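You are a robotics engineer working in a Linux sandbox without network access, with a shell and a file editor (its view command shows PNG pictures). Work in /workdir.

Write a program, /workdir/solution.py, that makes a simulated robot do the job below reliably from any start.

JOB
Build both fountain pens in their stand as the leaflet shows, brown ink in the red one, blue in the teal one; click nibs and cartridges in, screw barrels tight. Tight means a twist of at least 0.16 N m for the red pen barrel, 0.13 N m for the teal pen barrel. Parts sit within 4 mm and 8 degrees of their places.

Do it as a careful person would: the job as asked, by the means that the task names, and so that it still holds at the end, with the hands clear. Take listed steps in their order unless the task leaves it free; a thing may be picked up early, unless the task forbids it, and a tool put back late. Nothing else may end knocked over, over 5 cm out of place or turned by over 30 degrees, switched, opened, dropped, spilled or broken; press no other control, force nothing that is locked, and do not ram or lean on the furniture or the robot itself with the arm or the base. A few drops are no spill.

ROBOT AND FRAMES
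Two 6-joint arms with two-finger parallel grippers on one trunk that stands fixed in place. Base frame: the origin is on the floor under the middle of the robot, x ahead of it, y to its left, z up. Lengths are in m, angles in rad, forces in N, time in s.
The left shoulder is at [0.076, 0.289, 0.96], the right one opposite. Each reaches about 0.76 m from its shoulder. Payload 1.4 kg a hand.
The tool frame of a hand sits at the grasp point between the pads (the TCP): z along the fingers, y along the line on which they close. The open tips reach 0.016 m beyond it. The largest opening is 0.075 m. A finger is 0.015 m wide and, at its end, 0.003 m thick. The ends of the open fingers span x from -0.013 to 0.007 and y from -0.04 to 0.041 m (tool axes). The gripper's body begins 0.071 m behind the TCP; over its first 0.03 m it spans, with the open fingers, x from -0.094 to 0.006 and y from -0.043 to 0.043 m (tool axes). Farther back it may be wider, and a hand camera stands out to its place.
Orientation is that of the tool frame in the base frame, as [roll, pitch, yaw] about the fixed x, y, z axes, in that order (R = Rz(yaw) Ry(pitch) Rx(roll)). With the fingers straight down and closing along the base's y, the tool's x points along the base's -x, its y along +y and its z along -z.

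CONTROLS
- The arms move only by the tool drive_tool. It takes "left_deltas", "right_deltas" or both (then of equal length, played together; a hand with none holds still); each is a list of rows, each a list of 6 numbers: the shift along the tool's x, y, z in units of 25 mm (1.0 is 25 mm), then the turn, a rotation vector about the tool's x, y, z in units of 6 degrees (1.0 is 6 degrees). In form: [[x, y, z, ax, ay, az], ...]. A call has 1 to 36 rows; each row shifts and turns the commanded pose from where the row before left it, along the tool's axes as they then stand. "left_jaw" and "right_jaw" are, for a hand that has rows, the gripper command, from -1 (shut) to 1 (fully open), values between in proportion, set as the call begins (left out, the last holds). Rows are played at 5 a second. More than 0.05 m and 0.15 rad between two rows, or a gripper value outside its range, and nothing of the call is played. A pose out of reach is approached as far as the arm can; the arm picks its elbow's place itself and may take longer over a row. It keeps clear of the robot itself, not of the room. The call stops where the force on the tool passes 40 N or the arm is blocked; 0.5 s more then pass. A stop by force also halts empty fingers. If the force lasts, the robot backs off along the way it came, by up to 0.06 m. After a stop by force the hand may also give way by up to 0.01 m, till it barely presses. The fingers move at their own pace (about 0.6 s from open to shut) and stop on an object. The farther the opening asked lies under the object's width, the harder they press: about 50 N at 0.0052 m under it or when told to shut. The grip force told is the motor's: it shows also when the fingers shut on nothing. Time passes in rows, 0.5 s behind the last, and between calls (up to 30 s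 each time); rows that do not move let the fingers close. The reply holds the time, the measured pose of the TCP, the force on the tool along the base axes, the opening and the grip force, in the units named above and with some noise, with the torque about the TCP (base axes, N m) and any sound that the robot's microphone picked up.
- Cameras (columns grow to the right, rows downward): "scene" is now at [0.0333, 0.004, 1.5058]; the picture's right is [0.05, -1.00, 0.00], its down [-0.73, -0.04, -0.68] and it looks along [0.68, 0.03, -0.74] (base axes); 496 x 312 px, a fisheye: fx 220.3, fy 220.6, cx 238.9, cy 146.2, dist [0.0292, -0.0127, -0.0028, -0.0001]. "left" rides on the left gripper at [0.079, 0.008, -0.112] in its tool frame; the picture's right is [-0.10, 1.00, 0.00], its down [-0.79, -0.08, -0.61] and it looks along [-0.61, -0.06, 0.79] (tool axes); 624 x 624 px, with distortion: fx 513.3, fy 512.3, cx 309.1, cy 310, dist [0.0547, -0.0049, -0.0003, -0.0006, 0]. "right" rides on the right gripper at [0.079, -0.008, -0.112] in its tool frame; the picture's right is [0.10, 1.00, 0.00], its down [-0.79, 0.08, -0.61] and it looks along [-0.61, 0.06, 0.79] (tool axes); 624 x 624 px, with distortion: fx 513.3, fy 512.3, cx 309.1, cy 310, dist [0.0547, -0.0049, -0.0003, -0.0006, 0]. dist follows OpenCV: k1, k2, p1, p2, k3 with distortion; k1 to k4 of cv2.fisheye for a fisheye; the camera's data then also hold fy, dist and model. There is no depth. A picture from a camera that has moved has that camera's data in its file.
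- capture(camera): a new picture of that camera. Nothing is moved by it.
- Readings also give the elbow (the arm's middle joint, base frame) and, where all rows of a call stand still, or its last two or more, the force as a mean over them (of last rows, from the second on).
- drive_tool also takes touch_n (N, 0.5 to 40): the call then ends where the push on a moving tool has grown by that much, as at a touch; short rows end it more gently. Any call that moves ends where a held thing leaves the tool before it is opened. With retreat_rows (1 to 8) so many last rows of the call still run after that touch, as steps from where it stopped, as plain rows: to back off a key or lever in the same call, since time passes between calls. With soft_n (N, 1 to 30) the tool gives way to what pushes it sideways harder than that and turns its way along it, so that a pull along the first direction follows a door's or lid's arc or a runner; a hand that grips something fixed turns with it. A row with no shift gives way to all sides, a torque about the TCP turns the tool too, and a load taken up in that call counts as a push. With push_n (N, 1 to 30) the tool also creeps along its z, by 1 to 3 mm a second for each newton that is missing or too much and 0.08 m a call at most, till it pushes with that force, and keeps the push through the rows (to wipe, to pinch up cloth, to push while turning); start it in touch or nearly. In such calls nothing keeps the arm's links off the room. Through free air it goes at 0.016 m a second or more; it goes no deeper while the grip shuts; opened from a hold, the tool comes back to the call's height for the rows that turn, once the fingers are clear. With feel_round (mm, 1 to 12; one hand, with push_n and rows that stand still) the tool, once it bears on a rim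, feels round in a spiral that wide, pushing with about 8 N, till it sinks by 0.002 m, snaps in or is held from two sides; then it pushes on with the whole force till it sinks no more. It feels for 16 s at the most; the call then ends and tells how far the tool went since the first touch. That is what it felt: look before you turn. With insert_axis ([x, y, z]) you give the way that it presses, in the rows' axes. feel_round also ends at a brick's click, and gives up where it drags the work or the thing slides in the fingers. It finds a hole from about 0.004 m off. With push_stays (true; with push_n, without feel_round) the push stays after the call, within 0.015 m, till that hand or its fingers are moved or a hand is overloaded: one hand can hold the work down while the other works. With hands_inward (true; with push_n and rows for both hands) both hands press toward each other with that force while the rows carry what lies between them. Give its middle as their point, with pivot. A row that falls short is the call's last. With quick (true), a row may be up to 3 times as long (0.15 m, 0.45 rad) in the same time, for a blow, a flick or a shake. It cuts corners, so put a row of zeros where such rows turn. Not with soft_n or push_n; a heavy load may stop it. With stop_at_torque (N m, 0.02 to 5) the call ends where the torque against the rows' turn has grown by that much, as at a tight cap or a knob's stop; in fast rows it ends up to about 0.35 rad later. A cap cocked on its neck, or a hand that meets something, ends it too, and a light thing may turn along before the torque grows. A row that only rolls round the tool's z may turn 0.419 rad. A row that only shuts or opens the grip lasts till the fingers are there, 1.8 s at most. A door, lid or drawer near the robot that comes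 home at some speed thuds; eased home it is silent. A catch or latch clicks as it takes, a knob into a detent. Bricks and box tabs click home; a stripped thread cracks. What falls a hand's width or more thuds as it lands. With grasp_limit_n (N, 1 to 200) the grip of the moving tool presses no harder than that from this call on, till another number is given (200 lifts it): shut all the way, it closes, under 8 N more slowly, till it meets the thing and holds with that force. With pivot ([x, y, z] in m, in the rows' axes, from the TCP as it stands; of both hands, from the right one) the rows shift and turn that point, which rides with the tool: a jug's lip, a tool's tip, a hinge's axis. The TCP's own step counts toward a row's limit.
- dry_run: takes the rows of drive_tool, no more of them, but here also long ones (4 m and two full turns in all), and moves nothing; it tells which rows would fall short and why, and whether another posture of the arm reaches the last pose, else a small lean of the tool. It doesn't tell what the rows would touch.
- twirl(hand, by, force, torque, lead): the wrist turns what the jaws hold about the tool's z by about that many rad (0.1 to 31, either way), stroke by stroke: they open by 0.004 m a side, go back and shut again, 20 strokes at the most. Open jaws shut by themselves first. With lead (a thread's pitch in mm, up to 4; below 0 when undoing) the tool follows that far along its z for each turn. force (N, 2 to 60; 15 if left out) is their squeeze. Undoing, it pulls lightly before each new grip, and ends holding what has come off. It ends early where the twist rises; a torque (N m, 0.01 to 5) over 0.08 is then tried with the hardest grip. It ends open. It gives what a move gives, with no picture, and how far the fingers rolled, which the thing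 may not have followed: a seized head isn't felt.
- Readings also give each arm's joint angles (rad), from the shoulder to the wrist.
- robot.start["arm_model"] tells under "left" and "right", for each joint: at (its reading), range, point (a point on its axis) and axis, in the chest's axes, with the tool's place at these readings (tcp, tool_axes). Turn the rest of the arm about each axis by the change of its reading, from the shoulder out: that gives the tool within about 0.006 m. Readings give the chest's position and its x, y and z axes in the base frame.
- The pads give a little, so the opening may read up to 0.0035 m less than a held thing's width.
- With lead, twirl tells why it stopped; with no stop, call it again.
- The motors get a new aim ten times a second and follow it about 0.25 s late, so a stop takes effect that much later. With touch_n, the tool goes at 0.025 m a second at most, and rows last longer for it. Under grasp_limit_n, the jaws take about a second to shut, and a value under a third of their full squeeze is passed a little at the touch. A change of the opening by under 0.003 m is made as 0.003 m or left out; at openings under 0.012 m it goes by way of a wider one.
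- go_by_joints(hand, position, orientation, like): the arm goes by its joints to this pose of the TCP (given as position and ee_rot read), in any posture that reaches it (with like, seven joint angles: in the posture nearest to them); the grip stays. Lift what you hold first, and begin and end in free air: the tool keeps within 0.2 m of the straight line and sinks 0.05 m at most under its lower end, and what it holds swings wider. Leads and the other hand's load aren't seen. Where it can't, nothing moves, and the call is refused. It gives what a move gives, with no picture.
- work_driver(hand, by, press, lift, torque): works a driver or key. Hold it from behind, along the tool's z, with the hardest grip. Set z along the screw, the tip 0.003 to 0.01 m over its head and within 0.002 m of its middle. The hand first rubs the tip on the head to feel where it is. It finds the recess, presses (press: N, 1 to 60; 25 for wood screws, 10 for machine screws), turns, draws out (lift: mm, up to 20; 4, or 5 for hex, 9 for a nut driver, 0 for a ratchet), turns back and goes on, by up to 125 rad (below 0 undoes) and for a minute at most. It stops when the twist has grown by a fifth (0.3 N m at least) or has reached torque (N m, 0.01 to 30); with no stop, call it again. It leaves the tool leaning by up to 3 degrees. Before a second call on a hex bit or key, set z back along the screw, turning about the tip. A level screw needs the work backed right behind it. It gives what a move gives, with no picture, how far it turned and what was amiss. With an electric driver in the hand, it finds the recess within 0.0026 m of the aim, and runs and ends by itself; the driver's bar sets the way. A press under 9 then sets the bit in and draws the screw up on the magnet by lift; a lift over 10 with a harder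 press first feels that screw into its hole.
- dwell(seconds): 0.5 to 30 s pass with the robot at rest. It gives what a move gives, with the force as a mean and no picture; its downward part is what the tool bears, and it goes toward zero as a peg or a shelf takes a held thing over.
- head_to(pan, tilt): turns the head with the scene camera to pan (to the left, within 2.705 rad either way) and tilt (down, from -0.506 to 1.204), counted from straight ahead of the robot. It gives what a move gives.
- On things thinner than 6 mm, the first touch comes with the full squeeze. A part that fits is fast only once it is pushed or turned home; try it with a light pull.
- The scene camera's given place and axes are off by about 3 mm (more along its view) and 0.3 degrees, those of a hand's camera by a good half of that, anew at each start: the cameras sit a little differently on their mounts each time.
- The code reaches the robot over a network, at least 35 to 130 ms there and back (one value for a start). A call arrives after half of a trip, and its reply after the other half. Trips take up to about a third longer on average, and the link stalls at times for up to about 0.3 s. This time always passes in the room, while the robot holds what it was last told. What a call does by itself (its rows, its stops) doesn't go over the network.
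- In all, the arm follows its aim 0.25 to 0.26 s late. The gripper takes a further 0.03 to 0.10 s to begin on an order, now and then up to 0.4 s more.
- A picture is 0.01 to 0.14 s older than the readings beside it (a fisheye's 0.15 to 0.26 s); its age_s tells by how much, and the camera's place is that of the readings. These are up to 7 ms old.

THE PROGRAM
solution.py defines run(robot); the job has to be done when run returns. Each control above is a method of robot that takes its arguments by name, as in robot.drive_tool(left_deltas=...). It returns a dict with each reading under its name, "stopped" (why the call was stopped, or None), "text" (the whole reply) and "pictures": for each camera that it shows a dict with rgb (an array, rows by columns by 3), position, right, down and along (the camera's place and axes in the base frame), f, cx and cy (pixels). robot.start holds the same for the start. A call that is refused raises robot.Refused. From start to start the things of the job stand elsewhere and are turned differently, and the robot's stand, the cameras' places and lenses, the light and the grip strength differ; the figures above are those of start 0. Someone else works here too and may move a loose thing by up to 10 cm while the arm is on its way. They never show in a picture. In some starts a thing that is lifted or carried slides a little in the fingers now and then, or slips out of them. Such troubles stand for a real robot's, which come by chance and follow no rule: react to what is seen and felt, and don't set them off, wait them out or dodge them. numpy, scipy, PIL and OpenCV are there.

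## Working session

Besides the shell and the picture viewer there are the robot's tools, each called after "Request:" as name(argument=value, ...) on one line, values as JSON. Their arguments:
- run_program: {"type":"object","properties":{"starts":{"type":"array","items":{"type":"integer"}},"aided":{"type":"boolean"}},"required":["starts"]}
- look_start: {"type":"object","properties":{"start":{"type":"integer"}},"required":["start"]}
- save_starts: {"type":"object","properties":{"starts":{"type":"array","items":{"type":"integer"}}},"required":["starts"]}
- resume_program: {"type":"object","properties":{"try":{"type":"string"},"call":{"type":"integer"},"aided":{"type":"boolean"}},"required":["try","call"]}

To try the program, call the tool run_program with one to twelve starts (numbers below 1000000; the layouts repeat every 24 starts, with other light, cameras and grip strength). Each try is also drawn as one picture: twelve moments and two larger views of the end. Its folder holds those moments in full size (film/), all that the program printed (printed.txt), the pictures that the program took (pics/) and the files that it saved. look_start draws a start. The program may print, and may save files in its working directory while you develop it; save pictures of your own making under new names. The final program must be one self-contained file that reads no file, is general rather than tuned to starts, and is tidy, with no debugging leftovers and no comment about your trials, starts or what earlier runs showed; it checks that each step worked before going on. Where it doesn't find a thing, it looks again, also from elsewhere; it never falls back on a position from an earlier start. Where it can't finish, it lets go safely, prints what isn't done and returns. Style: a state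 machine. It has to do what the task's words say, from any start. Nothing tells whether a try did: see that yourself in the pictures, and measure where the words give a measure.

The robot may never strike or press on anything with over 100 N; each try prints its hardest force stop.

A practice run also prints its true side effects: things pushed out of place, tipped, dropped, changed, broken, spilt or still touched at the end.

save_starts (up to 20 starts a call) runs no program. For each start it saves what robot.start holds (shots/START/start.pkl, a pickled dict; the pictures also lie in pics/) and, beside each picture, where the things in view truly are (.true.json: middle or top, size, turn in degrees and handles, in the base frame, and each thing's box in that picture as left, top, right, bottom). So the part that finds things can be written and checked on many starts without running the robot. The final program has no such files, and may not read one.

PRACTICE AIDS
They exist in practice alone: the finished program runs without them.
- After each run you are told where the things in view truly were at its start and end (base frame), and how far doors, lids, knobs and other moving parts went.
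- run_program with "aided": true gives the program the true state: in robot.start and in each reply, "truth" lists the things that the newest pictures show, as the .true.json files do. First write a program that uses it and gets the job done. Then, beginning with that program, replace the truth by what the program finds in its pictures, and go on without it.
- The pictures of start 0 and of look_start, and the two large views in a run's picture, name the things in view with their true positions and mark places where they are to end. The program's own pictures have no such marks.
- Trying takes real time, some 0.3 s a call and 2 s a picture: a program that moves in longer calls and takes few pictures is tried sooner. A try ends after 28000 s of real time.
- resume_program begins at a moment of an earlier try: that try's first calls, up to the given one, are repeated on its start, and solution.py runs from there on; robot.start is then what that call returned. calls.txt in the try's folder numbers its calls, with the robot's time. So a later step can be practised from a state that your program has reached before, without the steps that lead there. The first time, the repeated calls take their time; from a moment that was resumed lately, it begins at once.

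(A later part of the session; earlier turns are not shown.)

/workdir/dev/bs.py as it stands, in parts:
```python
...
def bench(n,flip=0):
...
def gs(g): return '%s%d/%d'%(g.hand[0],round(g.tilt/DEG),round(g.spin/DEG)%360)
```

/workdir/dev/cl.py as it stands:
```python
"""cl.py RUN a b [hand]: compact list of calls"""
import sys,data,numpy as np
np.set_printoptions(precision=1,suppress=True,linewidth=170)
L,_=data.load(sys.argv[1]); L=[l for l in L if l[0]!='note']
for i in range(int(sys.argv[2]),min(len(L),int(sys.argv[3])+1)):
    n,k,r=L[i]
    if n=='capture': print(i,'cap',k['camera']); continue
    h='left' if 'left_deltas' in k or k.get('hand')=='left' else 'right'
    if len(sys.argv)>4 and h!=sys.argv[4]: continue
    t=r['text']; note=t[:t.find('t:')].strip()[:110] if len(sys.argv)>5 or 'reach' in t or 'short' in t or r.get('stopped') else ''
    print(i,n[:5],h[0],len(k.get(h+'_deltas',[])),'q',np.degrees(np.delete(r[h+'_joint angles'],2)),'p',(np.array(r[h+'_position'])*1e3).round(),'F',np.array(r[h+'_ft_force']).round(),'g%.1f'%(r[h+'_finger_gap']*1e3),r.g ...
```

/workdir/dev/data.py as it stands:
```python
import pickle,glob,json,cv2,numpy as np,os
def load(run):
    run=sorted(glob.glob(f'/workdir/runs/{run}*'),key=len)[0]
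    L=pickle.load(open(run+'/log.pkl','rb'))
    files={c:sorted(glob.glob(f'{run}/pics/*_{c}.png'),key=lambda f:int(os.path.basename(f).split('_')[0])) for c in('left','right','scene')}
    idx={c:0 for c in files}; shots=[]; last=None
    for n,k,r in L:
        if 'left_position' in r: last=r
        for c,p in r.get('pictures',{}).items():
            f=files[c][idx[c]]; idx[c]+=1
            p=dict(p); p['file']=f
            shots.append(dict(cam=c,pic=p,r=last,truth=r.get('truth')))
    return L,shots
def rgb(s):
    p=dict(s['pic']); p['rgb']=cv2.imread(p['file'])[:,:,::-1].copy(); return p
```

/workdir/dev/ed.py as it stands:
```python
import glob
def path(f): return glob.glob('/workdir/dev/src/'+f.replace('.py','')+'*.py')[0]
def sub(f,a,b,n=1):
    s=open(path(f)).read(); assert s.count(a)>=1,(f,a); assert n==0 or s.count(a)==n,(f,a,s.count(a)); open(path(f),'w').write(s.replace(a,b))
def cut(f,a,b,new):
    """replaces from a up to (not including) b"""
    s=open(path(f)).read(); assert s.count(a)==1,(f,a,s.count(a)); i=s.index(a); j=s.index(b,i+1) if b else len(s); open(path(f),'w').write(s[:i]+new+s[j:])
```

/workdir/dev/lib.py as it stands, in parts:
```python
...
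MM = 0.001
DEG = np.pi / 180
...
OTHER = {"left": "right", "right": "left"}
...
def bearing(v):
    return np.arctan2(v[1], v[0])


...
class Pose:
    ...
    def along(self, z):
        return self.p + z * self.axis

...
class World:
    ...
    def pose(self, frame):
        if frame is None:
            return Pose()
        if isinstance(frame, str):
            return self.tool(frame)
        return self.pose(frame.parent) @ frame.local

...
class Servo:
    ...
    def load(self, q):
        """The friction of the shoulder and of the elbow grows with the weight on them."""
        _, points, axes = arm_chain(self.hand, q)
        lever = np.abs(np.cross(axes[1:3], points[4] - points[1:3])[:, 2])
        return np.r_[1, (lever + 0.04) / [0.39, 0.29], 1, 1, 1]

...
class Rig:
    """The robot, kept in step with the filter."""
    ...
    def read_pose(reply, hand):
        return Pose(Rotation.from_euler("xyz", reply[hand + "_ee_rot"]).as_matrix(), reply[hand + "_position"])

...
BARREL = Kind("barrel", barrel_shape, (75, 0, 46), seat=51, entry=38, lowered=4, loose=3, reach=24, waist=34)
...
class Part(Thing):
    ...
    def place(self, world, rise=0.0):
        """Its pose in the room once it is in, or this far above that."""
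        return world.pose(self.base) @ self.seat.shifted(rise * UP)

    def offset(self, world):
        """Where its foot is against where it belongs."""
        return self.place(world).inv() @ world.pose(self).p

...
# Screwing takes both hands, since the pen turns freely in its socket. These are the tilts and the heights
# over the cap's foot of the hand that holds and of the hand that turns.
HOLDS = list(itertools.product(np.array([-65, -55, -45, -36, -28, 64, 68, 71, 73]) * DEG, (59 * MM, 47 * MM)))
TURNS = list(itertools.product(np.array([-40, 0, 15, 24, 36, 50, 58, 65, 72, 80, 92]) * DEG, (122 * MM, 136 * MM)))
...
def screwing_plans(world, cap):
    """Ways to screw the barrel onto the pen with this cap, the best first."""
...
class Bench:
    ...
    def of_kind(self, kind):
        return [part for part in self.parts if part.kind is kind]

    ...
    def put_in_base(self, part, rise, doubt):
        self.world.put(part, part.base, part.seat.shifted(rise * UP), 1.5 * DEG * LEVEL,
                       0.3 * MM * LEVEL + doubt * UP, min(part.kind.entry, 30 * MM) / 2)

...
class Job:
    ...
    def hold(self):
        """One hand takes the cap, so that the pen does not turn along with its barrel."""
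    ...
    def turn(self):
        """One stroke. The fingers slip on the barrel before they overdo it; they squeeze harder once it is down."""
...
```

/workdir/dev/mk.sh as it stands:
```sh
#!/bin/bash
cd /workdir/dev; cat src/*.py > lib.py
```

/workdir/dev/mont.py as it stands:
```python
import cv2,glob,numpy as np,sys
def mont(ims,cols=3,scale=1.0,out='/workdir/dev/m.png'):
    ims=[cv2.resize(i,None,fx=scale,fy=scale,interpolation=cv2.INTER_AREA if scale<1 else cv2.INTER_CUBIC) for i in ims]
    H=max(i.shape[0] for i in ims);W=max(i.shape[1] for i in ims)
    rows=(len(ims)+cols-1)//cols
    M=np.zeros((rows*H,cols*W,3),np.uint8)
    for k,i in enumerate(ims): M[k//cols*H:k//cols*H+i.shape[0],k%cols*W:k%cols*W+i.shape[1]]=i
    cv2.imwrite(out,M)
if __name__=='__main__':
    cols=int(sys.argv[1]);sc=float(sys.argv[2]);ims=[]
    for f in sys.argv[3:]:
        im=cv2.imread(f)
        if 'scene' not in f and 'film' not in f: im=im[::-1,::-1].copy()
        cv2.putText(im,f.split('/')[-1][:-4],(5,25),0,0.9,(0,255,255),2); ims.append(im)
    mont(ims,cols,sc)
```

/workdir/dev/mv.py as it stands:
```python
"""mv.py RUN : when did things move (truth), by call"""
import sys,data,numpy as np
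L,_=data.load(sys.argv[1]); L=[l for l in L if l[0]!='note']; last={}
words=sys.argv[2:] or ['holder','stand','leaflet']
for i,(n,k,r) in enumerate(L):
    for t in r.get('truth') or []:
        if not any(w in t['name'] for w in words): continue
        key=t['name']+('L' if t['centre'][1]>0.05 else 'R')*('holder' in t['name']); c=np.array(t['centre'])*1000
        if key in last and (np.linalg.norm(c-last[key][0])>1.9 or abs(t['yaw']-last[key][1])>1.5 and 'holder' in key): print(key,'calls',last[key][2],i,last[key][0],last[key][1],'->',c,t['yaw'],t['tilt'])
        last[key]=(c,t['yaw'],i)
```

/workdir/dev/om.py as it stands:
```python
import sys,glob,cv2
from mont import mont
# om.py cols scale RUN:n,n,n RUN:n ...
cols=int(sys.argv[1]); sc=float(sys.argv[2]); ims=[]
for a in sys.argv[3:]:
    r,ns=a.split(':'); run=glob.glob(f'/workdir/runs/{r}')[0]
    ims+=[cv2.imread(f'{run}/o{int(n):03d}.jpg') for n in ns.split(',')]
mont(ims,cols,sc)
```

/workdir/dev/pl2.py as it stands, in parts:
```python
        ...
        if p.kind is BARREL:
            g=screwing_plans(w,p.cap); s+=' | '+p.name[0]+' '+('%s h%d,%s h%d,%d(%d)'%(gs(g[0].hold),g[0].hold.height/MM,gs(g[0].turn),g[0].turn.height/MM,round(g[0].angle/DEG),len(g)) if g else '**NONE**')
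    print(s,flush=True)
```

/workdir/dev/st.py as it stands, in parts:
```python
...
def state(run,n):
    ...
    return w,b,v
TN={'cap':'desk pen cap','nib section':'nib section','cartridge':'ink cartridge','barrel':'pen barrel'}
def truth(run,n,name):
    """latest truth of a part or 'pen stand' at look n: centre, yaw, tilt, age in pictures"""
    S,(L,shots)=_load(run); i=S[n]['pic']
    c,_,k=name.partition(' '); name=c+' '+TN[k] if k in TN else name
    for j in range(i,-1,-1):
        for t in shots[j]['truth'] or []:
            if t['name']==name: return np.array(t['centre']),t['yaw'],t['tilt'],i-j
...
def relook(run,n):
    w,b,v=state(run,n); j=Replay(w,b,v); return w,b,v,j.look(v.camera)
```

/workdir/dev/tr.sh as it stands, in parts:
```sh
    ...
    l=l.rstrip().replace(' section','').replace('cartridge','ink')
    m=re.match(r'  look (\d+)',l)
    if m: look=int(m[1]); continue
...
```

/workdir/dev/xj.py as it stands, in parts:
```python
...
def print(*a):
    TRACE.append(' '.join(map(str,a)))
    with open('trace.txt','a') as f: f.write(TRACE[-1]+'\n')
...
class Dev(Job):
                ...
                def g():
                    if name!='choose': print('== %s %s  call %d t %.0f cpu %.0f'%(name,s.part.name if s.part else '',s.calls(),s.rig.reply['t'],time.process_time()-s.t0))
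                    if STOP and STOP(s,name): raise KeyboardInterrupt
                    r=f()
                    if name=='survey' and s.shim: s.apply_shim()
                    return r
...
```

```bash
cd /workdir/runs; ls -l --time-style=full-iso 033_start*/trace.txt 033_start11/o001.jpg 033_start11/o300.jpg ../solution.py | awk '{print $7,$9}'; cd ../dev; ./tr.sh 033_start11 260 | head -13; python3 mv.py 033_start11 "red pen barrel" | tail -22
```

```text
08:38:43.364577616 ../solution.py
08:39:45.169554182 033_start11/o001.jpg
10:06:22.343825882 033_start11/trace.txt
09:00:22.541591469 033_start16/trace.txt
09:04:30.463669321 033_start19/trace.txt
09:01:00.329005037 033_start23/trace.txt
pick teal cap @8 #1
insert teal cap @23 #5 ; lined 0.6 [-1.1 5.1 39] ; lined 0.5 [-1.1 4.9 38] ; lo [-0.6 0.1 2.2] - T ; ck [ 0.2 -0.3 0.0]
pick red cap @47 #12
insert red cap @61 #16 ; lined 0.6 [-0.3 4.5 37] ; !it has turned in the fingers
insert red cap @94 #20 ; lined 1.1 [-1.7 3.7 36] ; lined 1.2 [-1.4 4.0 35] ; lo [-3.2 11 23 ] T T ; lined 0.4 [-1.4 4.4 38] ; lined 0.4 [-1.3 4.4 38] ; lo [ 1.1 -0.1 12] T T ; ck [-0.2 -0.1 1.0 ]
pick teal nib @163 #32
insert teal nib @181 #36
lay teal nib @181 #36
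pick teal nib @194 #38
insert teal nib @210 #42 ; lined 0.5 [-0.3 3.2 53] ; lined 0.5 [-0.3 3.2 53 ] ; lo [-1.2 1.9 20] T T ; ck [ 0.2 -0.1 0.8]
press teal nib @237 #49 5 9 12 ; !the left arm was stopped (stopped in row 3 (left hand): the arm was blocked; the commanded pose is now the measured one) ; ck [ 0.1 0.1 -1.1]
pick red nib @277 #53
insert red nib @296 #57
red pen barrel calls 1033 1034 [720. 169. 823.] -26.0 -> [720. 169. 860.] -26.0 1
red pen barrel calls 1035 1036 [719. 169. 860.] -26.0 -> [720. 169. 863.] -26.0 1
red pen barrel calls 1038 1039 [721. 169. 864.] -26.0 -> [548. -12. 914.] -36.0 1
red pen barrel calls 1044 1045 [549. -12. 915.] -36.0 -> [548. -13. 906.] -35.0 1
red pen barrel calls 1052 1053 [548. -14. 905.] -36.0 -> [547. -13. 891.] -36.0 3
red pen barrel calls 1053 1054 [547. -13. 891.] -36.0 -> [550. -17. 868.] -36.0 2
red pen barrel calls 1056 1057 [550. -17. 868.] -36.0 -> [548. -14. 868.] -37.0 1
red pen barrel calls 1076 1077 [548. -14. 868.] -37.0 -> [549. -11. 860.] -38.0 1
red pen barrel calls 1254 1255 [550. -11. 862.] -41.0 -> [546. -11. 857.] -41.0 0
red pen barrel calls 1297 1298 [547. -12. 857.] -41.0 -> [549. -12. 857.] -40.0 1
red pen barrel calls 1348 1349 [547. -12. 859.] -42.0 -> [548. -12. 857.] -41.0 0
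red pen barrel calls 1441 1442 [550. -12. 860.] -45.0 -> [547. -12. 857.] -45.0 0
red pen barrel calls 1482 1483 [547. -12. 857.] -45.0 -> [549. -12. 857.] -45.0 1
red pen barrel calls 1630 1631 [549. -12. 859.] -48.0 -> [551. -12. 859.] -59.0 2
red pen barrel calls 1640 1641 [551. -13. 859.] -59.0 -> [549. -12. 857.] -59.0 1
red pen barrel calls 1680 1681 [548. -12. 857.] -59.0 -> [551. -12. 857.] -57.0 2ls: cannot access '033_start11/o300.jpg': No such file or directory
```

```bash
cd /workdir/dev; export OMP_NUM_THREADS=1
cat > tw.py <<'E'
"""tw.py RUN colour : per stroke, true turn of the barrel against the nib"""
from st import *
import sys,re
run,c=sys.argv[1:3]; L,shots=data.load(run); L=[l for l in L if l[0]!='note']; last={}; prev=None; out=[]; tot=0
look=0
for l in open(f'/workdir/runs/{run}/trace.txt'):
    m=re.match(r'  look (\d+)',l)
    if m: look=int(m[1])
    m=re.match(r'== (\w+) (\w+)',l)
    if m: cur=m[2]
    if l.startswith('plan') and cur==c: out.append('\n'+re.sub(r'(\.\d{3})\d+',r'\1',l.strip())+'\n')
    m=re.match(r'stroke (\d+) (\d+) (\S+) +(\S+) (\S+)',l)
    if m and cur==c:
        def yaws(n):
            try: b=truth(run,n,c+' barrel'); k=min((truth(run,n,c+' '+x) for x in('nib section','cap')),key=lambda t:t[3]); return b,truth(run,n,c+' nib section')
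            except KeyError: return None,None
        b,n=yaws(look); b2,n2=yaws(look+1)
        if b2 is None: continue
        d=lambda a,b:(a-b+180)%360-180
        db,dn=d(b[1],b2[1]),d(n[1],n2[1]); tot+=db-dn
        out.append('%d/%d:%s '%(db,dn,m[3][:4]))
print(''.join(out),'total',tot)
E
python3 tw.py 033_start11 teal; python3 tw.py 033_start11 red; grep -n "stroke" ../runs/033_start11/trace.txt | sed -n '1p;10p;20p;30p;40p;50p;54p' | cut -c1-90
```

```text
plan left 71.0 300.0 0.059 65.0 80.0 0.064 29.999
21/1:0.28 28/0:0.25 28/-1:0.29 27/0:0.23 13/0:0.21 25/0:0.27 27/0:0.24 27/0:0.22 13/0:0.25 21/0:0.27 27/0:0.28 11/0:0.25 22/0:0.28 28/0:0.26 28/0:0.26 24/0:0.22 13/-1:0.28 26/0:0.29 22/0:0.23 10/0:0.29 27/0:0.27 26/0:0.27 
plan left 71.0 310.0 0.059 65.0 80.0 0.064 20.0
14/1:0.18 16/0:0.26 7/0:0.22 20/0:0.28 6/0:0.24 19/0:0.21 7/0:0.25 9/0:0.23 18/0:0.26 8/0:0.20 19/0:0.22 6/0:0.26 16/0:0.21 15/0:0.26 17/0:0.21 12/0:0.24 4/0:0.21 18/0:0.19 8/0:0.27 7/0:0.21 19/0:0.26 10/0:0.23 18/0:0.27 7/0:0.24 16/0:0.20 12/0:0.27 7/0:0.19 19/0:0.21 9/-3:0.24 
plan left 71.0 310.0 0.059 72.0 80.0 0.064 29.999
3/1:0.31 1/0:0.25 26/1:0.27  total 888.0

plan right -28.0 270.0 0.059 92.0 340.0 0.064 70.0
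70/0:0.08 69/0:0.09 70/0:0.12 68/1:0.12 68/-1:0.14 69/0:0.11 69/0:0.10 68/0:0.13 69/0:0.13 69/0:0.10 69/0:0.12 69/0:0.13 69/0:0.11 69/0:0.13 65/0:0.12 39/0:0.21 6/0:0.27 2/1:0.31 6/0:0.35 1/1:0.35 
plan left 71.0 270.0 0.059 50.0 90.0 0.064 70.0
1/0:0.24 0/1:0.30 0/0:0.30 
plan right -28.0 270.0 0.047 92.0 340.0 0.064 70.0
1/0:0.24 1/1:0.30 0/0:0.26 0/0:0.25 1/1:0.28 
plan left 71.0 280.0 0.059 50.0 90.0 0.064 40.0
0/0:0.34 0/0:0.29 1/1:0.32 
plan right -28.0 270.0 0.047 92.0 330.0 0.064 59.999

plan right -28.0 270.0 0.047 92.0 330.0 0.064 59.999
1/1:0.20 0/0:0.25 0/0:0.20 1/1:0.24 0/0:0.23 9/9:0.33 2/2:0.35 
plan left 68.0 270.0 0.059 65.0 80.0 0.064 40.0
1/1:0.30 0/0:0.35 0/0:0.37  total 1083.0
232:stroke 30 28 0.286  4.6535709873211095 0.5046638265617481
250:stroke 300 28 0.275  3.5234296288988443 1.0938201570511068
270:stroke 600 28 0.293  3.4772922239149073 2.093428266917464
306:stroke 820 28 0.234  2.6918408801439586 0.5370698216644233
326:stroke 1020 28 0.196  2.2716066799682855 0.37716118387845843
346:stroke 1220 38 0.210  2.3574553932221853 0.22265063941546523
370:stroke 1330 33 0.278  3.0611709438234103 1.4221528211241
```

```bash
cd /workdir/dev; export OMP_NUM_THREADS=1; cat > tw2.py <<'E'
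from st import *
import sys
run,c,h,a,b=sys.argv[1:6]; L,_=data.load(run); L=[l for l in L if l[0]!='note']
for i in range(int(a),int(b)):
    n,k,r=L[i]
    if n=='capture': continue
    t={x['name']:x for x in r.get('truth',[])}.get(c+' pen barrel'); T=Rig.read_pose(r,h); o=OTHER[h]
    print(i,n[:2],len(k.get(h+'_deltas',[])),'y%.0f'%(bearing(T.R[:,1])/DEG),(T.p/MM).round(),'g%.1f'%(r[h+'_finger_gap']/MM),np.round(r[h+'_ft_force']),np.round(r[o+'_ft_force']),t and (t['yaw'],t['tilt'],t['centre'][:2]))
E
python3 tw2.py 033_start11 teal right 545 585; python3 cl.py 033_start11 712 718 right
```

```text
545 go 0 y171 [615.  43. 893.] g28.4 [-9. -3. -1.] [-1.  0.  0.] (-60.0, 1, [0.611, 0.055])
547 go 0 y171 [617.  41. 893.] g28.4 [-10.  -3.  -1.] [-1.  0.  1.] (-60.0, 1, [0.611, 0.055])
548 go 0 y171 [617.  42. 894.] g28.4 [-9. -3. -1.] [-1.  0.  0.] (-60.0, 1, [0.611, 0.055])
549 dr 6 y171 [616.  42. 894.] g13.3 [-4. -2. -0.] [-1.  0.  0.] (-60.0, 1, [0.612, 0.054])
550 dr 29 y143 [610.  45. 890.] g13.0 [10.  4. -1.] [1. 0. 1.] (-81.0, 1, [0.61, 0.054])
551 dr 29 y171 [619.  44. 898.] g28.1 [-4. -1.  1.] [ 0. -1.  0.] (-81.0, 1, [0.61, 0.054])
552 go 0 y171 [619.  45. 899.] g28.1 [-4. -2. -1.] [1. 1. 0.] (-81.0, 1, [0.61, 0.054])
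554 go 0 y171 [616.  42. 896.] g28.1 [ 0.  0. -0.] [1. 1. 0.] (-81.0, 1, [0.61, 0.054])
555 go 0 y171 [615.  42. 895.] g28.1 [4. 1. 0.] [ 1. -0.  0.] (-81.0, 1, [0.61, 0.054])
556 go 0 y171 [614.  42. 895.] g28.1 [ 2. -1.  2.] [ 2. -0. -0.] (-81.0, 1, [0.61, 0.054])
557 go 0 y171 [614.  42. 895.] g28.1 [ 2. -0. -1.] [1. 0. 0.] (-81.0, 1, [0.61, 0.054])
558 dr 6 y171 [615.  42. 895.] g13.0 [-0. -0. -0.] [ 1. -0.  0.] (-81.0, 1, [0.61, 0.054])
559 dr 29 y142 [610.  45. 891.] g13.0 [10.  3. -0.] [ 1. -0.  0.] (-109.0, 1, [0.61, 0.054])
560 dr 28 y171 [614.  43. 888.] g28.1 [-14.  -4.   0.] [ 0.  0. -1.] (-109.0, 1, [0.61, 0.054])
561 go 0 y171 [614.  44. 890.] g28.1 [-6. -2. -0.] [ 1.  0. -0.] (-109.0, 1, [0.61, 0.054])
563 go 0 y171 [615.  40. 889.] g28.1 [-6. -2. -1.] [ 1. -1. -1.] (-109.0, 1, [0.61, 0.054])
564 go 0 y171 [615.  41. 890.] g28.1 [-7. -2. -0.] [1. 1. 0.] (-109.0, 1, [0.61, 0.054])
565 dr 6 y171 [614.  41. 890.] g13.7 [-1. -1. -1.] [ 1. -0.  0.] (-109.0, 1, [0.611, 0.055])
566 dr 29 y142 [610.  45. 887.] g13.7 [11.  4. -1.] [ 1. -0. -0.] (-137.0, 1, [0.61, 0.055])
567 dr 28 y171 [614.  44. 888.] g27.4 [-14.  -4.   1.] [ 1.  1. -1.] (-137.0, 1, [0.61, 0.055])
568 go 0 y171 [613.  45. 890.] g27.4 [-5. -2. -1.] [ 1. -0. -1.] (-137.0, 1, [0.61, 0.055])
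570 go 0 y171 [616.  42. 890.] g27.4 [-6. -1. -1.] [-0. -0.  0.] (-137.0, 1, [0.61, 0.055])
571 go 0 y171 [615.  42. 890.] g27.4 [-0. -0.  0.] [ 0. -1. -0.] (-137.0, 1, [0.61, 0.055])
572 dr 6 y171 [615.  42. 890.] g13.7 [-3. -1. -0.] [ 0. -0. -1.] (-137.0, 1, [0.611, 0.055])
573 dr 29 y142 [610.  46. 887.] g13.7 [10.  4. -2.] [0. 1. 0.] (-164.0, 1, [0.61, 0.055])
574 dr 28 y171 [614.  43. 890.] g27.7 [-13.  -3.   1.] [1. 1. 0.] (-164.0, 1, [0.61, 0.055])
575 go 0 y171 [614.  44. 891.] g27.7 [-1. -0.  0.] [0. 0. 1.] (-164.0, 1, [0.61, 0.055])
577 go 0 y171 [615.  42. 891.] g27.7 [-6. -2. -1.] [ 0.  0. -0.] (-164.0, 1, [0.61, 0.055])
578 go 0 y171 [615.  42. 891.] g27.7 [-4. -2. -1.] [-1.  0. -1.] (-164.0, 1, [0.61, 0.055])
579 dr 6 y171 [615.  43. 892.] g13.3 [-6. -2.  0.] [0. 1. 0.] (-164.0, 1, [0.61, 0.055])
580 dr 27 y142 [610.  46. 889.] g13.0 [10.  5.  0.] [ 1. -0.  0.] (-177.0, 1, [0.61, 0.055])
581 dr 28 y171 [614.  44. 889.] g28.1 [-11.  -2.   1.] [1. 0. 1.] (-177.0, 1, [0.61, 0.055])
582 go 0 y171 [614.  45. 889.] g28.1 [-9. -3. -1.] [ 0.  1. -0.] (-177.0, 1, [0.61, 0.055])
584 go 0 y171 [616.  41. 890.] g28.1 [-6. -2. -1.] [-0.  1.  0.] (-177.0, 1, [0.61, 0.055])
712 drive r 14 q [-28.4  -5.8 104.8  73.4  85.4 -27.9] p [ 266. -419.  999.] F [ 5. -3.  3.] g27.4  
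713 go_by r 0 q [-28.4  -5.8 104.8  73.4  85.3 -28. ] p [ 266. -419.  999.] F [-1.  0. -0.] g27.4  
714 head_ r 0 q [-28.4  -5.8 104.7  73.4  85.3 -28. ] p [ 266. -419.  999.] F [-1.  0. -1.] g27.4  
715 cap scene
```

```bash
cd /workdir/dev; export OMP_NUM_THREADS=1; cat > tw3.py <<'E'
from st import *
import sys
run,h,a,b=sys.argv[1:5]; L,_=data.load(run); L=[l for l in L if l[0]!='note']; o=OTHER[h]; k0=0
for i in range(int(a),int(b)):
    n,k,r=L[i]
    if n!='drive_tool' or len(k.get(h+'_deltas',[]))<8 or (h+'_jaw' in k): continue
    def tw(h,pad):
        T=Rig.read_pose(r,h); return (r[h+'_torque']+np.cross(-pad*T.axis,r[h+'_ft_force']))[2]
    T=Rig.read_pose(r,h); m=r.get(h+'_mean force')
    print(i,len(k[h+'_deltas']),'g%.1f'%(r[h+'_finger_gap']/MM),'G%.0f'%r[h+'_grasp_force'],'turn %.2f'%tw(h,.009),'hold %.2f'%tw(o,.011),np.round(r[h+'_torque'],2),np.round(r[h+'_ft_force']),np.round(r[o+'_torque'],2),np.degrees(np.delete(r[h+'_joint angles'],2)).round())
    k0+=1
    if k0>int(sys.argv[5]): break
E
python3 tw3.py 033_start11 right 535 719 8; echo; python3 tw3.py 033_start11 right 985 1020 4; echo; python3 tw3.py 033_start11 left 1085 1276 3; python3 om.py 4 0.55 033_start11:116,117,118,119
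```

```text
542 28 g28.4 G0 turn 0.14 hold -0.01 [-0.06  0.07  0.1 ] [11.  6. -2.] [ 0.   -0.02 -0.03] [ 27.  52.  72.  -5.  67. -10.]
550 29 g13.0 G25 turn 0.33 hold -0.24 [-0.05  0.05  0.28] [10.  4. -1.] [-0.01 -0.04 -0.23] [ 27.  52.  72.  -6.  66. -11.]
559 29 g13.0 G25 turn 0.29 hold -0.21 [-0.12  0.09  0.24] [10.  3. -0.] [-0.07  0.03 -0.2 ] [ 27.  51.  73.  -7.  67. -10.]
566 29 g13.7 G25 turn 0.35 hold -0.23 [-0.1  -0.02  0.3 ] [11.  4. -1.] [ 0.    0.02 -0.22] [ 27.  52.  73.  -7.  67. -10.]
573 29 g13.7 G25 turn 0.27 hold -0.20 [-0.06  0.02  0.23] [10.  4. -2.] [ 0.   -0.02 -0.19] [ 27.  52.  73.  -7.  67. -10.]
580 27 g13.0 G25 turn 0.26 hold -0.16 [-0.08  0.04  0.22] [10.  5.  0.] [ 0.03 -0.01 -0.15] [ 27.  52.  73.  -8.  67. -10.]
587 29 g13.3 G25 turn 0.35 hold -0.18 [-0.08  0.06  0.3 ] [11.  4. -0.] [ 0.06  0.03 -0.18] [ 27.  52.  73.  -7.  67. -10.]
596 29 g13.3 G25 turn 0.30 hold -0.17 [-0.09 -0.02  0.25] [12.  5. -3.] [ 0.08 -0.02 -0.17] [ 27.  52.  73.  -7.  67. -11.]
603 28 g13.7 G25 turn 0.29 hold -0.15 [-0.14  0.01  0.24] [11.  5. -1.] [ 0.08  0.01 -0.15] [ 27.  52.  73.  -7.  67. -11.]

991 27 g28.1 G0 turn 0.16 hold -0.01 [-0.03  0.04  0.11] [10.  4. -4.] [0.02 0.   0.  ] [ 27.  52.  80. -21.  67.  -7.]
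999 25 g13.0 G25 turn 0.34 hold -0.26 [-0.13  0.07  0.29] [11.  4. -2.] [ 0.12 -0.09 -0.26] [ 27.  51.  82. -23.  66.  -8.]
1006 25 g13.0 G24 turn 0.34 hold -0.13 [-0.11  0.07  0.29] [11.  5. -3.] [ 0.23 -0.16 -0.13] [ 27.  51.  81. -22.  66.  -8.]
1013 26 g13.3 G25 turn 0.34 hold -0.18 [-0.09  0.    0.29] [12.  6. -2.] [ 0.22 -0.18 -0.19] [ 27.  51.  82. -23.  66.  -8.]
1017 9 g28.1 G0 turn -0.09 hold -0.01 [-0.01  0.14 -0.12] [ 7.  5. -2.] [-0.02 -0.02 -0.01] [ 24.  41.  97. -28.  63.  -9.]

1094 36 g28.1 G0 turn 0.15 hold 0.00 [-0.03 -0.17  0.07] [-9.  0.  4.] [ 0.02 -0.06  0.01] [ 15.  65.  77. -58.  15.  10.]
1103 34 g13.3 G24 turn 0.16 hold -0.03 [-0.1  -0.01  0.08] [-8.  0.  5.] [ 0.15 -0.15 -0.02] [ 15.  64.  80. -60.  15.  10.]
1113 35 g13.7 G25 turn 0.14 hold -0.06 [-0.1  -0.05  0.07] [-8.  1.  4.] [ 0.13 -0.1  -0.05] [ 15.  64.  80. -60.  16.  11.]
1121 34 g13.7 G25 turn 0.19 hold -0.06 [-0.14 -0.08  0.11] [-9.  2.  4.] [ 0.13 -0.09 -0.06] [ 15.  64.  80. -59.  16.  10.]
```

```bash
cd /workdir/dev; export OMP_NUM_THREADS=1; for r in 029_start0 030_start3 030_start12 033_start19 033_start16 033_start23 028_start10; do for c in red teal; do python3 tw.py $r $c 2>/dev/null | tr '\n' ' ' | sed 's/\.0 / /g; s/:0\./:/g; s/plan //g' | cut -c1-330 | grep -v "^ *total" | sed "s/^/$r $c /"; echo; done; done | grep .
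```

```text
029_start0 red  left -28 90 0.059 80 90 0.064 80  left -28 90 0.047 80 80 0.049 59.999 59/0:08 58/1:07 59/0:08 59/0:09 59/0:06 58/0:11 60/0:07 59/0:09 59/0:10 59/0:09 60/0:09 59/1:06 60/-1:05 59/1:06 61/-1:07 59/0:05 60/1:11 60/0:23 17/2:47 0/0:28 4/4:54  total 1080 
029_start0 teal  right -36 270 0.059 80 0 0.064 40 40/0:06 40/0:04 40/0:10 39/0:07 40/0:06 39/0:05 41/0:04 40/0:05 39/1:03 40/0:08 40/0:04 39/0:07 40/0:06 41/0:05 39/0:07 39/0:08 40/0:08 39/0:08 40/0:07 40/0:10 39/0:10 40/0:06 39/0:09 40/0:10 39/1:08 39/0:11 39/0:25 13/1:47  right -28 270 0.059 80 350 0.064 40 1/1:33 4/5:32  total 1079 
030_start3 red  right 68 90 0.059 50 290 0.064 40 39/0:07 40/0:07 38/0:12 39/0:09 39/0:14 40/0:14 37/0:15 39/0:13 39/0:14 34/0:15 31/0:12 32/0:15 33/0:12 25/0:16 30/0:16 27/0:16 31/0:12 30/0:13 31/0:17 28/0:16 33/0:13 28/0:17 29/0:17 30/0:19 32/0:14 30/0:20 29/0:20 29/0:14 31/0:15 30/0:18 31/0:22 32/0:16 28/0:28 21/0:42 1/1:44  total 1095 
030_start3 teal  right -45 290 0.059 72 0 0.049 70 68/0:11 69/0:06 69/0:09 69/0:09 69/0:11 69/0:08 69/0:09 68/0:09 70/0:11 69/0:09 68/0:10 69/0:10 70/0:07 69/0:08 69/0:11 42/1:30 5/0:24 1/0:23 0/1:23 0/0:34 2/2:33  total 1080 
030_start12 red  left -55 80 0.059 50 110 0.064 100 100/0:14 100/0:10 100/0:10 100/1:10 100/0:13 99/0:09 100/0:11 100/0:11 99/0:12 100/0:10 76/0:22 7/1:43 1/0:40  total 1080 
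030_start12 teal  left -36 80 0.059 80 80 0.064 50 49/0:08 50/0:13 49/0:08 50/0:10 50/1:12 49/-1:09 50/0:09 50/1:08 50/-1:09 49/1:09 50/-1:09 49/0:09 49/1:10 50/0:06 50/0:07 50/0:06 50/0:07 50/0:08 50/0:09 50/0:09 50/-1:10 37/0:33 1/1:29  total 1081 
033_start19 teal  left -45 80 0.059 72 110 0.049 100 100/0:08 99/0:11 101/0:13 100/0:10 99/0:11 101/1:07 99/0:08 100/0:09 100/0:09 99/0:09 73/0:23 11/1:28 0/1:23 1/0:28  total 1080 
033_start16 teal  right -45 290 0.059 80 20 0.064 100 100/1:10 99/0:09 99/0:10 100/0:10 99/0:10 98/0:10 99/0:09 100/0:07 98/0:08 100/0:09 90/1:29 0/0:28  total 1080 
033_start23 teal  left -55 59.999 0.059 50 90 0.064 100 99/0:09 100/0:08 99/0:07 99/0:10 98/0:12 100/0:06 99/0:09 99/0:09 99/0:07 98/0:08 88/0:27 3/1:33  total 1080 
```

View /workdir/dev/m.png

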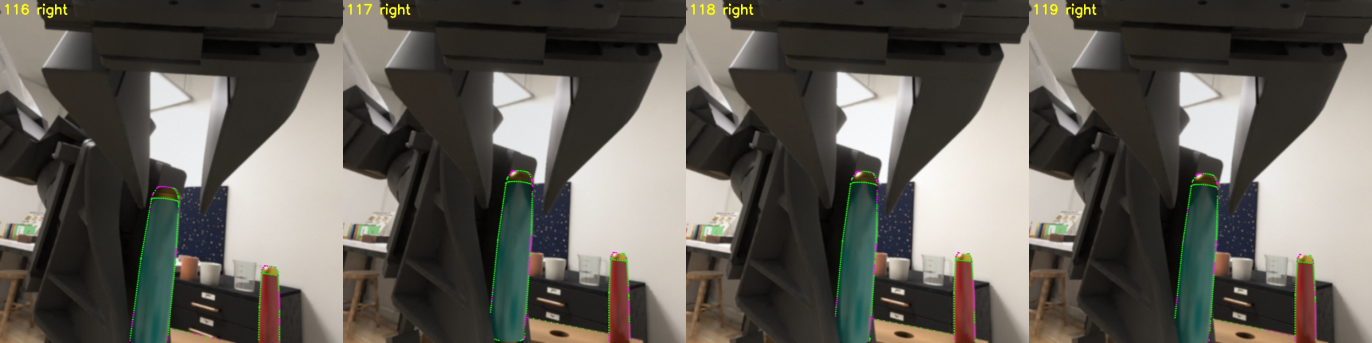

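```bash
cd /workdir/dev; export OMP_NUM_THREADS=1; grep -n -A4 "== check red barrel" ../runs/033_start11/trace.txt | grep "look\|^[0-9]*-check" | cut -c1-170 | head -12; cat > t17.py <<'E'
from st import *
import sys
run=sys.argv[1]
for n in map(int,sys.argv[2].split(',')):
    w0,b0,v=state(run,n); w,b,v,seen=relook(run,n); s=''
    for name in('red cap','red nib section','brown cartridge','red barrel'):
        t=truth(run,n,name); f=lambda w,b:(w.pose(b.N[name]).along(b.N[name].shape.length/2)[2]-t[0][2])/MM
        s+=' | %s %.1f>%.1f'%(name[:7],f(w0,b0),f(w,b))
    print(n,v.camera[0],s,'cap rise %.1f'%(b.N['red cap'].offset(w)[2]/MM),'barrel rise %.1f'%(b.N['red barrel'].offset(w)[2]/MM))
E
python3 t17.py 033_start11 196,199,203,210,218,222,223,224,225,226; python3 om.py 4 0.55 033_start11:203,222,224,226
```

```text
393-  look 196 l d [-0.8 -1.2 -0.1] redbar:71 teabar:91 rednib:75 teacap:23 teanib:92
394-check red barrel [ 0.76  0.7  13.23]
448-  look 224 l d [ 1.2 -0.4 -0.2] teabar:70 redbar:80
449-  look 225 r d [-1.6 -0.3 -1.4] sta:96 redbar:56 teabar:100 teacap:100
450-check red barrel [ 0.39 -0.08  5.43]
455-  look 226 r d [-0.1  0.5 -0.3] redbar:70 teabar:69 sta:92 hol:71 teacap:77 redcap:16 rednib:51 teanib:58
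456-check red barrel [0.19 0.07 5.65]
476-  look 237 l d [-0.  -0.9 -0.9] redbar:83 teacap:55 teabar:48 sta:0 redcap:73 teanib:52 hol:96 rednib:42
477-  look 238 r d [-1.6  0.4 -1.6] redbar:71 teabar:84 teacap:54 sta:92
478-check red barrel [-0.44  0.21  5.53]
483-  look 239 r d [-0.1  0.   0. ] redbar:74 teabar:51 sta:100 teacap:82 hol:77 redcap:93 rednib:55 teanib:56
484-check red barrel [-0.54  0.16  5.6 ]
196 l  | red cap -0.0>-0.0 | red nib -1.0>-2.2 | brown c -0.8>-2.0 | red bar -9.1>-0.2 cap rise -0.0 barrel rise 13.1
199 r  | red cap -0.0>-0.0 | red nib -1.7>-1.6 | brown c -1.4>-1.3 | red bar 0.2>0.4 cap rise -0.0 barrel rise 12.9
203 l  | red cap -2.1>-2.1 | red nib -5.6>-8.0 | brown c -3.5>-5.8 | red bar 3.0>-0.4 cap rise 0.1 barrel rise 10.6
210 l  | red cap -4.1>-4.1 | red nib -9.8>-9.8 | brown c -5.6>-5.5 | red bar -0.8>-0.9 cap rise 0.0 barrel rise 10.9
218 l  | red cap -4.1>-4.1 | red nib -10.2>-10.2 | brown c -6.0>-6.0 | red bar -0.0>-0.0 cap rise 0.1 barrel rise 11.2
222 l  | red cap -5.1>-5.1 | red nib -11.2>-11.2 | brown c -6.0>-6.0 | red bar -0.4>-0.1 cap rise 0.1 barrel rise 11.1
223 l  | red cap -5.1>-5.1 | red nib -11.2>-11.2 | brown c -6.0>-6.0 | red bar -0.5>-0.1 cap rise 0.1 barrel rise 11.1
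224 l  | red cap -0.1>-0.0 | red nib -6.2>-6.1 | brown c -6.0>-5.8 | red bar -6.3>-2.1 cap rise 0.0 barrel rise 4.0
225 r  | red cap -0.1>-0.1 | red nib -6.1>-6.1 | brown c -5.8>-5.8 | red bar -1.8>-0.6 cap rise 0.0 barrel rise 5.5
226 r  | red cap -0.1>-0.0 | red nib -6.1>-6.1 | brown c -5.8>-5.8 | red bar -0.6>-0.4 cap rise 0.0 barrel rise 5.7
```

```bash
cd /workdir/dev; export OMP_NUM_THREADS=1; python3 cl.py 033_start11 692 711 right | cut -c1-110;  python3 cl.py 033_start11 946 958 right | cut -c1-110; grep -n "def doubt\|def put\|def shake\|def constrain\|def refit\|def adopt" -A14 src/d_world.py | cut -c1-150 | head -90
```

```text
692 drive r 29 q [ 27.3  52.2  72.6  -7.3  67.2 -11.1] p [610.  48. 886.] F [10.  5. -2.] g13.3  
693 drive r 28 q [ 21.8  71.7  32.1  29.7  37.9 -33.9] p [610.  46. 881.] F [-12.  -4.   1.] g28.4  
694 drive r 3 q [ 21.9  71.6  31.8  29.9  37.9 -33.8] p [610.  46. 884.] F [-3. -1. -0.] g28.4  
695 cap right
696 go_by r 0 q [ 21.5  71.8  31.5  29.   37.  -33. ] p [613.  45. 888.] F [-4. -1.  0.] g28.4  
697 go_by r 0 q [ 21.6  71.3  32.4  28.3  36.8 -32.9] p [612.  46. 888.] F [4. 2. 0.] g28.4  
698 drive r 6 q [ 21.6  71.7  31.6  28.6  37.1 -32.9] p [614.  46. 889.] F [-3. -2. -0.] g13.3  
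699 drive r 29 q [ 27.4  52.1  73.3  -8.2  67.6 -10.7] p [610.  48. 885.] F [11.  5. -2.] g13.7  
700 drive r 28 q [ 21.8  74.3  24.8  32.8  37.9 -34.2] p [617.  48. 894.] F [-3.  1.  2.] g27.4  
701 go_by r 0 q [ 21.9  74.2  24.9  32.8  37.9 -34.2] p [617.  49. 895.] F [2. 1. 0.] g27.4  
702 drive r 2 q [ 21.9  74.9  23.5  33.5  37.9 -34.2] p [617.  50. 895.] F [-0. -0.  1.] g27.4  
703 drive r 2 q [ 21.9  74.9  23.5  33.5  37.9 -34.2] p [617.  50. 895.] F [-1. -0.  0.] g27.4  
704 drive r 11 q [ 17.8  63.1  42.1  31.6  34.8 -39.1] p [608.   3. 910.] F [14.  5. -0.] g27.4  
711 drive r 36 q [-14.4  12.1  87.2  62.8  70.  -31.4] p [ 422. -356. 1000.] F [ 6. -2.  2.] g27.4  
946 drive r 2 q [ 21.6  72.2  26.8  31.2  37.9 -34. ] p [620.  47. 907.] F [ 0. -0.  0.] g28.1  
947 drive r 2 q [ 21.6  72.3  26.7  31.3  37.9 -34. ] p [620.  47. 907.] F [-2. -0. -1.] g28.1  
948 drive r 10 q [ 17.6  60.9  43.2  29.9  35.  -38.5] p [612.   2. 929.] F [13.  4. -0.] g28.1  
955 drive r 36 q [-14.3  10.9  85.3  64.   69.4 -31.1] p [ 423. -354. 1016.] F [ 7. -1.  3.] g28.1  
956 drive r 14 q [-27.8  -6.  104.7  72.8  85.3 -27.2] p [ 270. -418. 1000.] F [ 4. -2.  2.] g28.1  
957 go_by r 0 q [-27.9  -5.9 104.7  72.8  85.2 -27.3] p [ 270. -418. 1000.] F [-1.  2. -2.] g28.1  
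958 head_ r 0 q [-27.9  -5.9 104.6  72.8  85.2 -27.3] p [ 270. -418. 1000.] F [-0.  1. -2.] g28.1  
109:    def put(self, thing, parent, local, turn, shift, pivot=0.0):
110-        """Sets a thing's pose afresh; its doubts are about the parent's axes, at a height on its own axis."""
111-        if thing.slot is None:
112-            thing.slot = slice(len(self.cov), len(self.cov) + 6)
113-            self.cov = np.pad(self.cov, (0, 6))
114-        if thing not in self.things:
115-            self.things.append(thing)
116-        thing.parent, thing.local, thing.pivot = parent, local, pivot * UP
117-        self.cov[thing.slot, :] = self.cov[:, thing.slot] = 0
118-        self.doubt(thing, turn, shift)
119-
120:    def doubt(self, thing, turn, shift):
121-        self.cov[thing.slot, thing.slot] += np.diag(np.r_[turn * np.ones(3), shift * np.ones(3)] ** 2 + 1e-12)
122-
123-    def hand_over(self, thing, parent, pivot=None):
124-        """Gives a thing another parent, keeping its pose and what is known about it."""
125-        pose, frame = self.pose(thing), self.pose(parent)
126-        twist = self.twist(thing) - self.twist(parent)
127-        if pivot is not None:
128-            thing.pivot = pivot * UP
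129-        change = np.eye(len(self.cov))
130-        change[thing.slot] = np.vstack([frame.R.T @ twist[:3],
131-                                        frame.R.T @ (twist[3:] - skew(pose @ thing.pivot) @ twist[:3])])
132-        self.cov = change @ self.cov @ change.T + 1e-14 * np.eye(len(self.cov))
133-        thing.parent, thing.local = parent, frame.inv() @ pose
134-
135:    def constrain(self, thing, height, direction, value, sigma):
136-        """Tells the filter where a point of a thing's axis lies along a direction of its parent."""
137-        point = thing.local.along(height)
138-        h = np.zeros(len(self.cov))
139-        h[thing.slot] = np.r_[np.cross(point - thing.local @ thing.pivot, direction), direction]
140-        self.measure(h, value - point @ direction, sigma)
141-
142-    def measure(self, h, surprise, sigma):
143-        gain = self.cov @ h / (h @ self.cov @ h + sigma ** 2)
144-        self.cov = self.cov - np.outer(gain, h @ self.cov)
145-        self.correct(gain * surprise)
146-
147-    def forget(self, thing):
148-        if thing in self.things:
149-            self.things.remove(thing)
--
167:    def shake(self, hand, amount):
168-        arm = self.arms[hand]
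169-        keep = np.exp(-amount * np.ones(6))
170-        index = arm.slot.start + np.arange(6, 12)
171-        arm.values[arm.PLAY] *= keep
172-        self.cov[index, :] *= keep[:, None]
173-        self.cov[:, index] *= keep
174-        self.cov[index, index] += JOINT_PLAY ** 2 * (1 - keep ** 2)
175-
176-    def correct(self, delta):
177-        for arm in self.arms.values():
178-            arm.set(arm.values + delta[arm.slot])
179-        for thing in self.things:
180-            d = delta[thing.slot]
181-            thing.local = thing.local.turned(rot_vec(d[:3]), thing.local @ thing.pivot).shifted(d[3:])
--
315:    def doubt_in_pixels(self, edges):
316-        some = edges.motion[::max(1, len(edges) // 20)].reshape(-1, len(self.cov))
317-        return np.sqrt(((some @ self.cov) * some).sum(1).max())
318-
319-    def search(self, view, edges):
320-        """The change of the filter's values, within their doubt, that best lays the edges on their colours."""
321-        edges = edges.where(slice(None, None, max(1, len(edges) // 160)))
322-        root = np.linalg.cholesky(self.cov + 1e-16 * np.eye(len(self.cov)))
323-        moves, sizes, ways = np.linalg.svd(edges.motion.reshape(-1, len(root)) @ root, full_matrices=False)
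324-        k = int(np.clip((sizes / np.sqrt(len(edges)) > 0.7).sum(), 2, 7))
325-        moves = moves[:, :k] * sizes[:k]
326-        mean, cov = np.zeros(k), 1.8 * np.eye(k)
327-        for turn in range(11):
328-            tries = self.random.multivariate_normal(mean, cov, 1200 if turn == 0 else 300)
329-            wander = np.sqrt(((moves @ cov) * moves).sum(1).mean())
--
427:    def refit(self, view, thing):
428-        edges = self.edges(view, [thing])
429-        return len(edges) >= 14 and self.fit(view, thing, edges, 0.5)
430-
431:    def adopt(self, view, thing, pose, turn, shift):
432-        """Takes in a thing that was just spotted at about this pose; False if its edges don't bear that out."""
433-        start = self.snapshot()
434-        self.put(thing, None, pose, turn, shift, thing.shape.centre[2])
435-        if self.refit(view, thing):
436-            return True
437-        self.forget(thing)
438-        self.restore(start)
439-        return False
440-
441-    def change_since(self, snapshot):
442-        delta = np.zeros(len(self.cov))
```

```bash
cd /workdir/dev; export OMP_NUM_THREADS=1; cat pl2.py; cat > pl3.py <<'E'
import os; os.environ['OMP_NUM_THREADS']='1'
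from bs import *
import sys,time
for n in map(int,sys.argv[1:]):
    w,b,T=bench(n); s='%2d'%n
    for p in b.parts:
        if p.kind is not BARREL: b.put_in_base(p,0,0)
    for p in sorted(b.of_kind(BARREL),key=lambda p:-p.cap.place(w).p[0]):
        b.put_in_base(p,0,0); g=screwing_plans(w,p.cap)
        s+=' | '+('%s@%d,%s@%d,%d(%d)'%(gs(g[0].hold),round(g[0].hold.height/MM),gs(g[0].turn),round(g[0].turn.height/MM),round(g[0].angle/DEG),len(g)) if g else '**NONE**')
    print(s,flush=True)
E
python3 - <<'E'
from ed import *
sub('h_grips','''HOLDS = list(itertools.product(np.array([-65, -55, -45, -36, -28, 64, 68, 71, 73]) * DEG, (59 * MM, 47 * MM)))''',
'''HOLDS = [(tilt * DEG, height * MM) for tilt in (-65, -55, -45, -36, -28, -20) for height in (57, 47)]
HOLDS += [(tilt * DEG, 51 * MM) for tilt in (60, 64, 67, 69)]''')
sub('h_grips','''of the hand that holds and of the hand that turns.''','''of the hand that holds (its pads stay under the barrel) and of the hand that turns.''')
E
./mk.sh; (python3 pl3.py 0 11 15 17 22 3 1 2 4 5 6 7 > /tmp/a &  python3 pl3.py 8 9 10 12 13 14 16 18 19 20 21 23 > /tmp/b; wait); cat /tmp/a /tmp/b | grep -v "no holder"
```

```text
import os; os.environ['OMP_NUM_THREADS']='1'
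from bs import *
import sys,time
t=time.time(); room_between_hands(); print('table %.0f s'%(time.time()-t))
for n in map(int,sys.argv[1:]):
    w,b,T=bench(n); s='%2d'%n
    order=sorted(b.parts,key=lambda p:((CAP,NIB,INK,BARREL).index(p.kind),-(b.stand.local@p.cap.seat.p)[0]))
    for p in order:
        b.put_in_base(p,0,0)
        if p.kind is BARREL:
            g=screwing_plans(w,p.cap); s+=' | '+p.name[0]+' '+('%s h%d,%s h%d,%d(%d)'%(gs(g[0].hold),g[0].hold.height/MM,gs(g[0].turn),g[0].turn.height/MM,round(g[0].angle/DEG),len(g)) if g else '**NONE**')
    print(s,flush=True)
 0 | l-28/90@57,r80/90@50,70(20) | r-36/270@57,l80/0@64,40(20)
11 | l69/270@51,r65/80@64,60(8) | r-28/270@57,l80/340@50,70(20)
15 | l-36/90@57,r80/70@64,70(20) | r-36/270@57,l80/0@64,50(20)
17 | l69/330@51,r80/100@64,20(2) | l69/300@51,r65/100@64,50(20)
22 | l-36/100@57,r80/100@64,90(20) | r-36/290@57,l80/20@64,80(20)
 3 | r-45/290@57,l72/0@50,70(20) | l-36/90@57,r80/90@50,40(20)
 1 | l-45/80@57,r80/90@64,100(20) | l-36/70@57,r80/90@64,100(20)
 2 | l-45/70@57,r72/90@50,90(20) | l-55/60@57,r50/110@50,100(20)
 4 | l-55/80@57,r65/100@64,100(20) | l-45/70@57,r72/100@50,100(20)
 5 | l-55/80@57,r50/90@64,90(20) | l-55/70@57,r50/100@64,100(20)
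 6 | l-45/80@57,r80/90@50,100(20) | r-45/300@57,l72/0@50,100(20)
 7 | l-36/70@57,r80/90@50,100(20) | l-36/90@57,r80/100@64,100(20)
 8 | r-36/290@57,l80/10@64,100(20) | l-36/60@57,r80/90@50,100(20)
 9 | l-36/80@57,r80/100@64,100(20) | r-36/300@57,l80/10@64,100(20)
10 | r-36/270@57,l80/0@64,100(20) | l-55/80@57,r58/90@64,90(20)
12 | l-36/70@57,r80/80@64,90(20) | l-36/60@57,r80/80@64,50(20)
13 | r-36/270@57,l80/350@50,90(20) | l-55/70@57,r50/100@64,100(20)
14 | r-45/300@57,l65/340@50,80(20) | r-55/300@57,l50/0@64,100(20)
16 | r-36/300@57,l80/20@64,100(20) | r-36/290@57,l80/330@64,60(20)
18 | l-55/70@57,r50/100@64,100(20) | l-55/60@57,r50/110@50,100(20)
19 | l-45/80@57,r72/110@50,100(20) | r-36/300@57,l80/10@50,60(20)
20 | r-28/290@47,l80/0@50,100(20) | l-36/70@57,r80/40@50,50(20)
21 | l-36/80@57,r80/100@50,100(20) | r-36/290@57,l80/10@50,60(20)
23 | l-55/70@57,r50/100@64,100(20) | l-55/70@57,r50/100@64,100(20)
```

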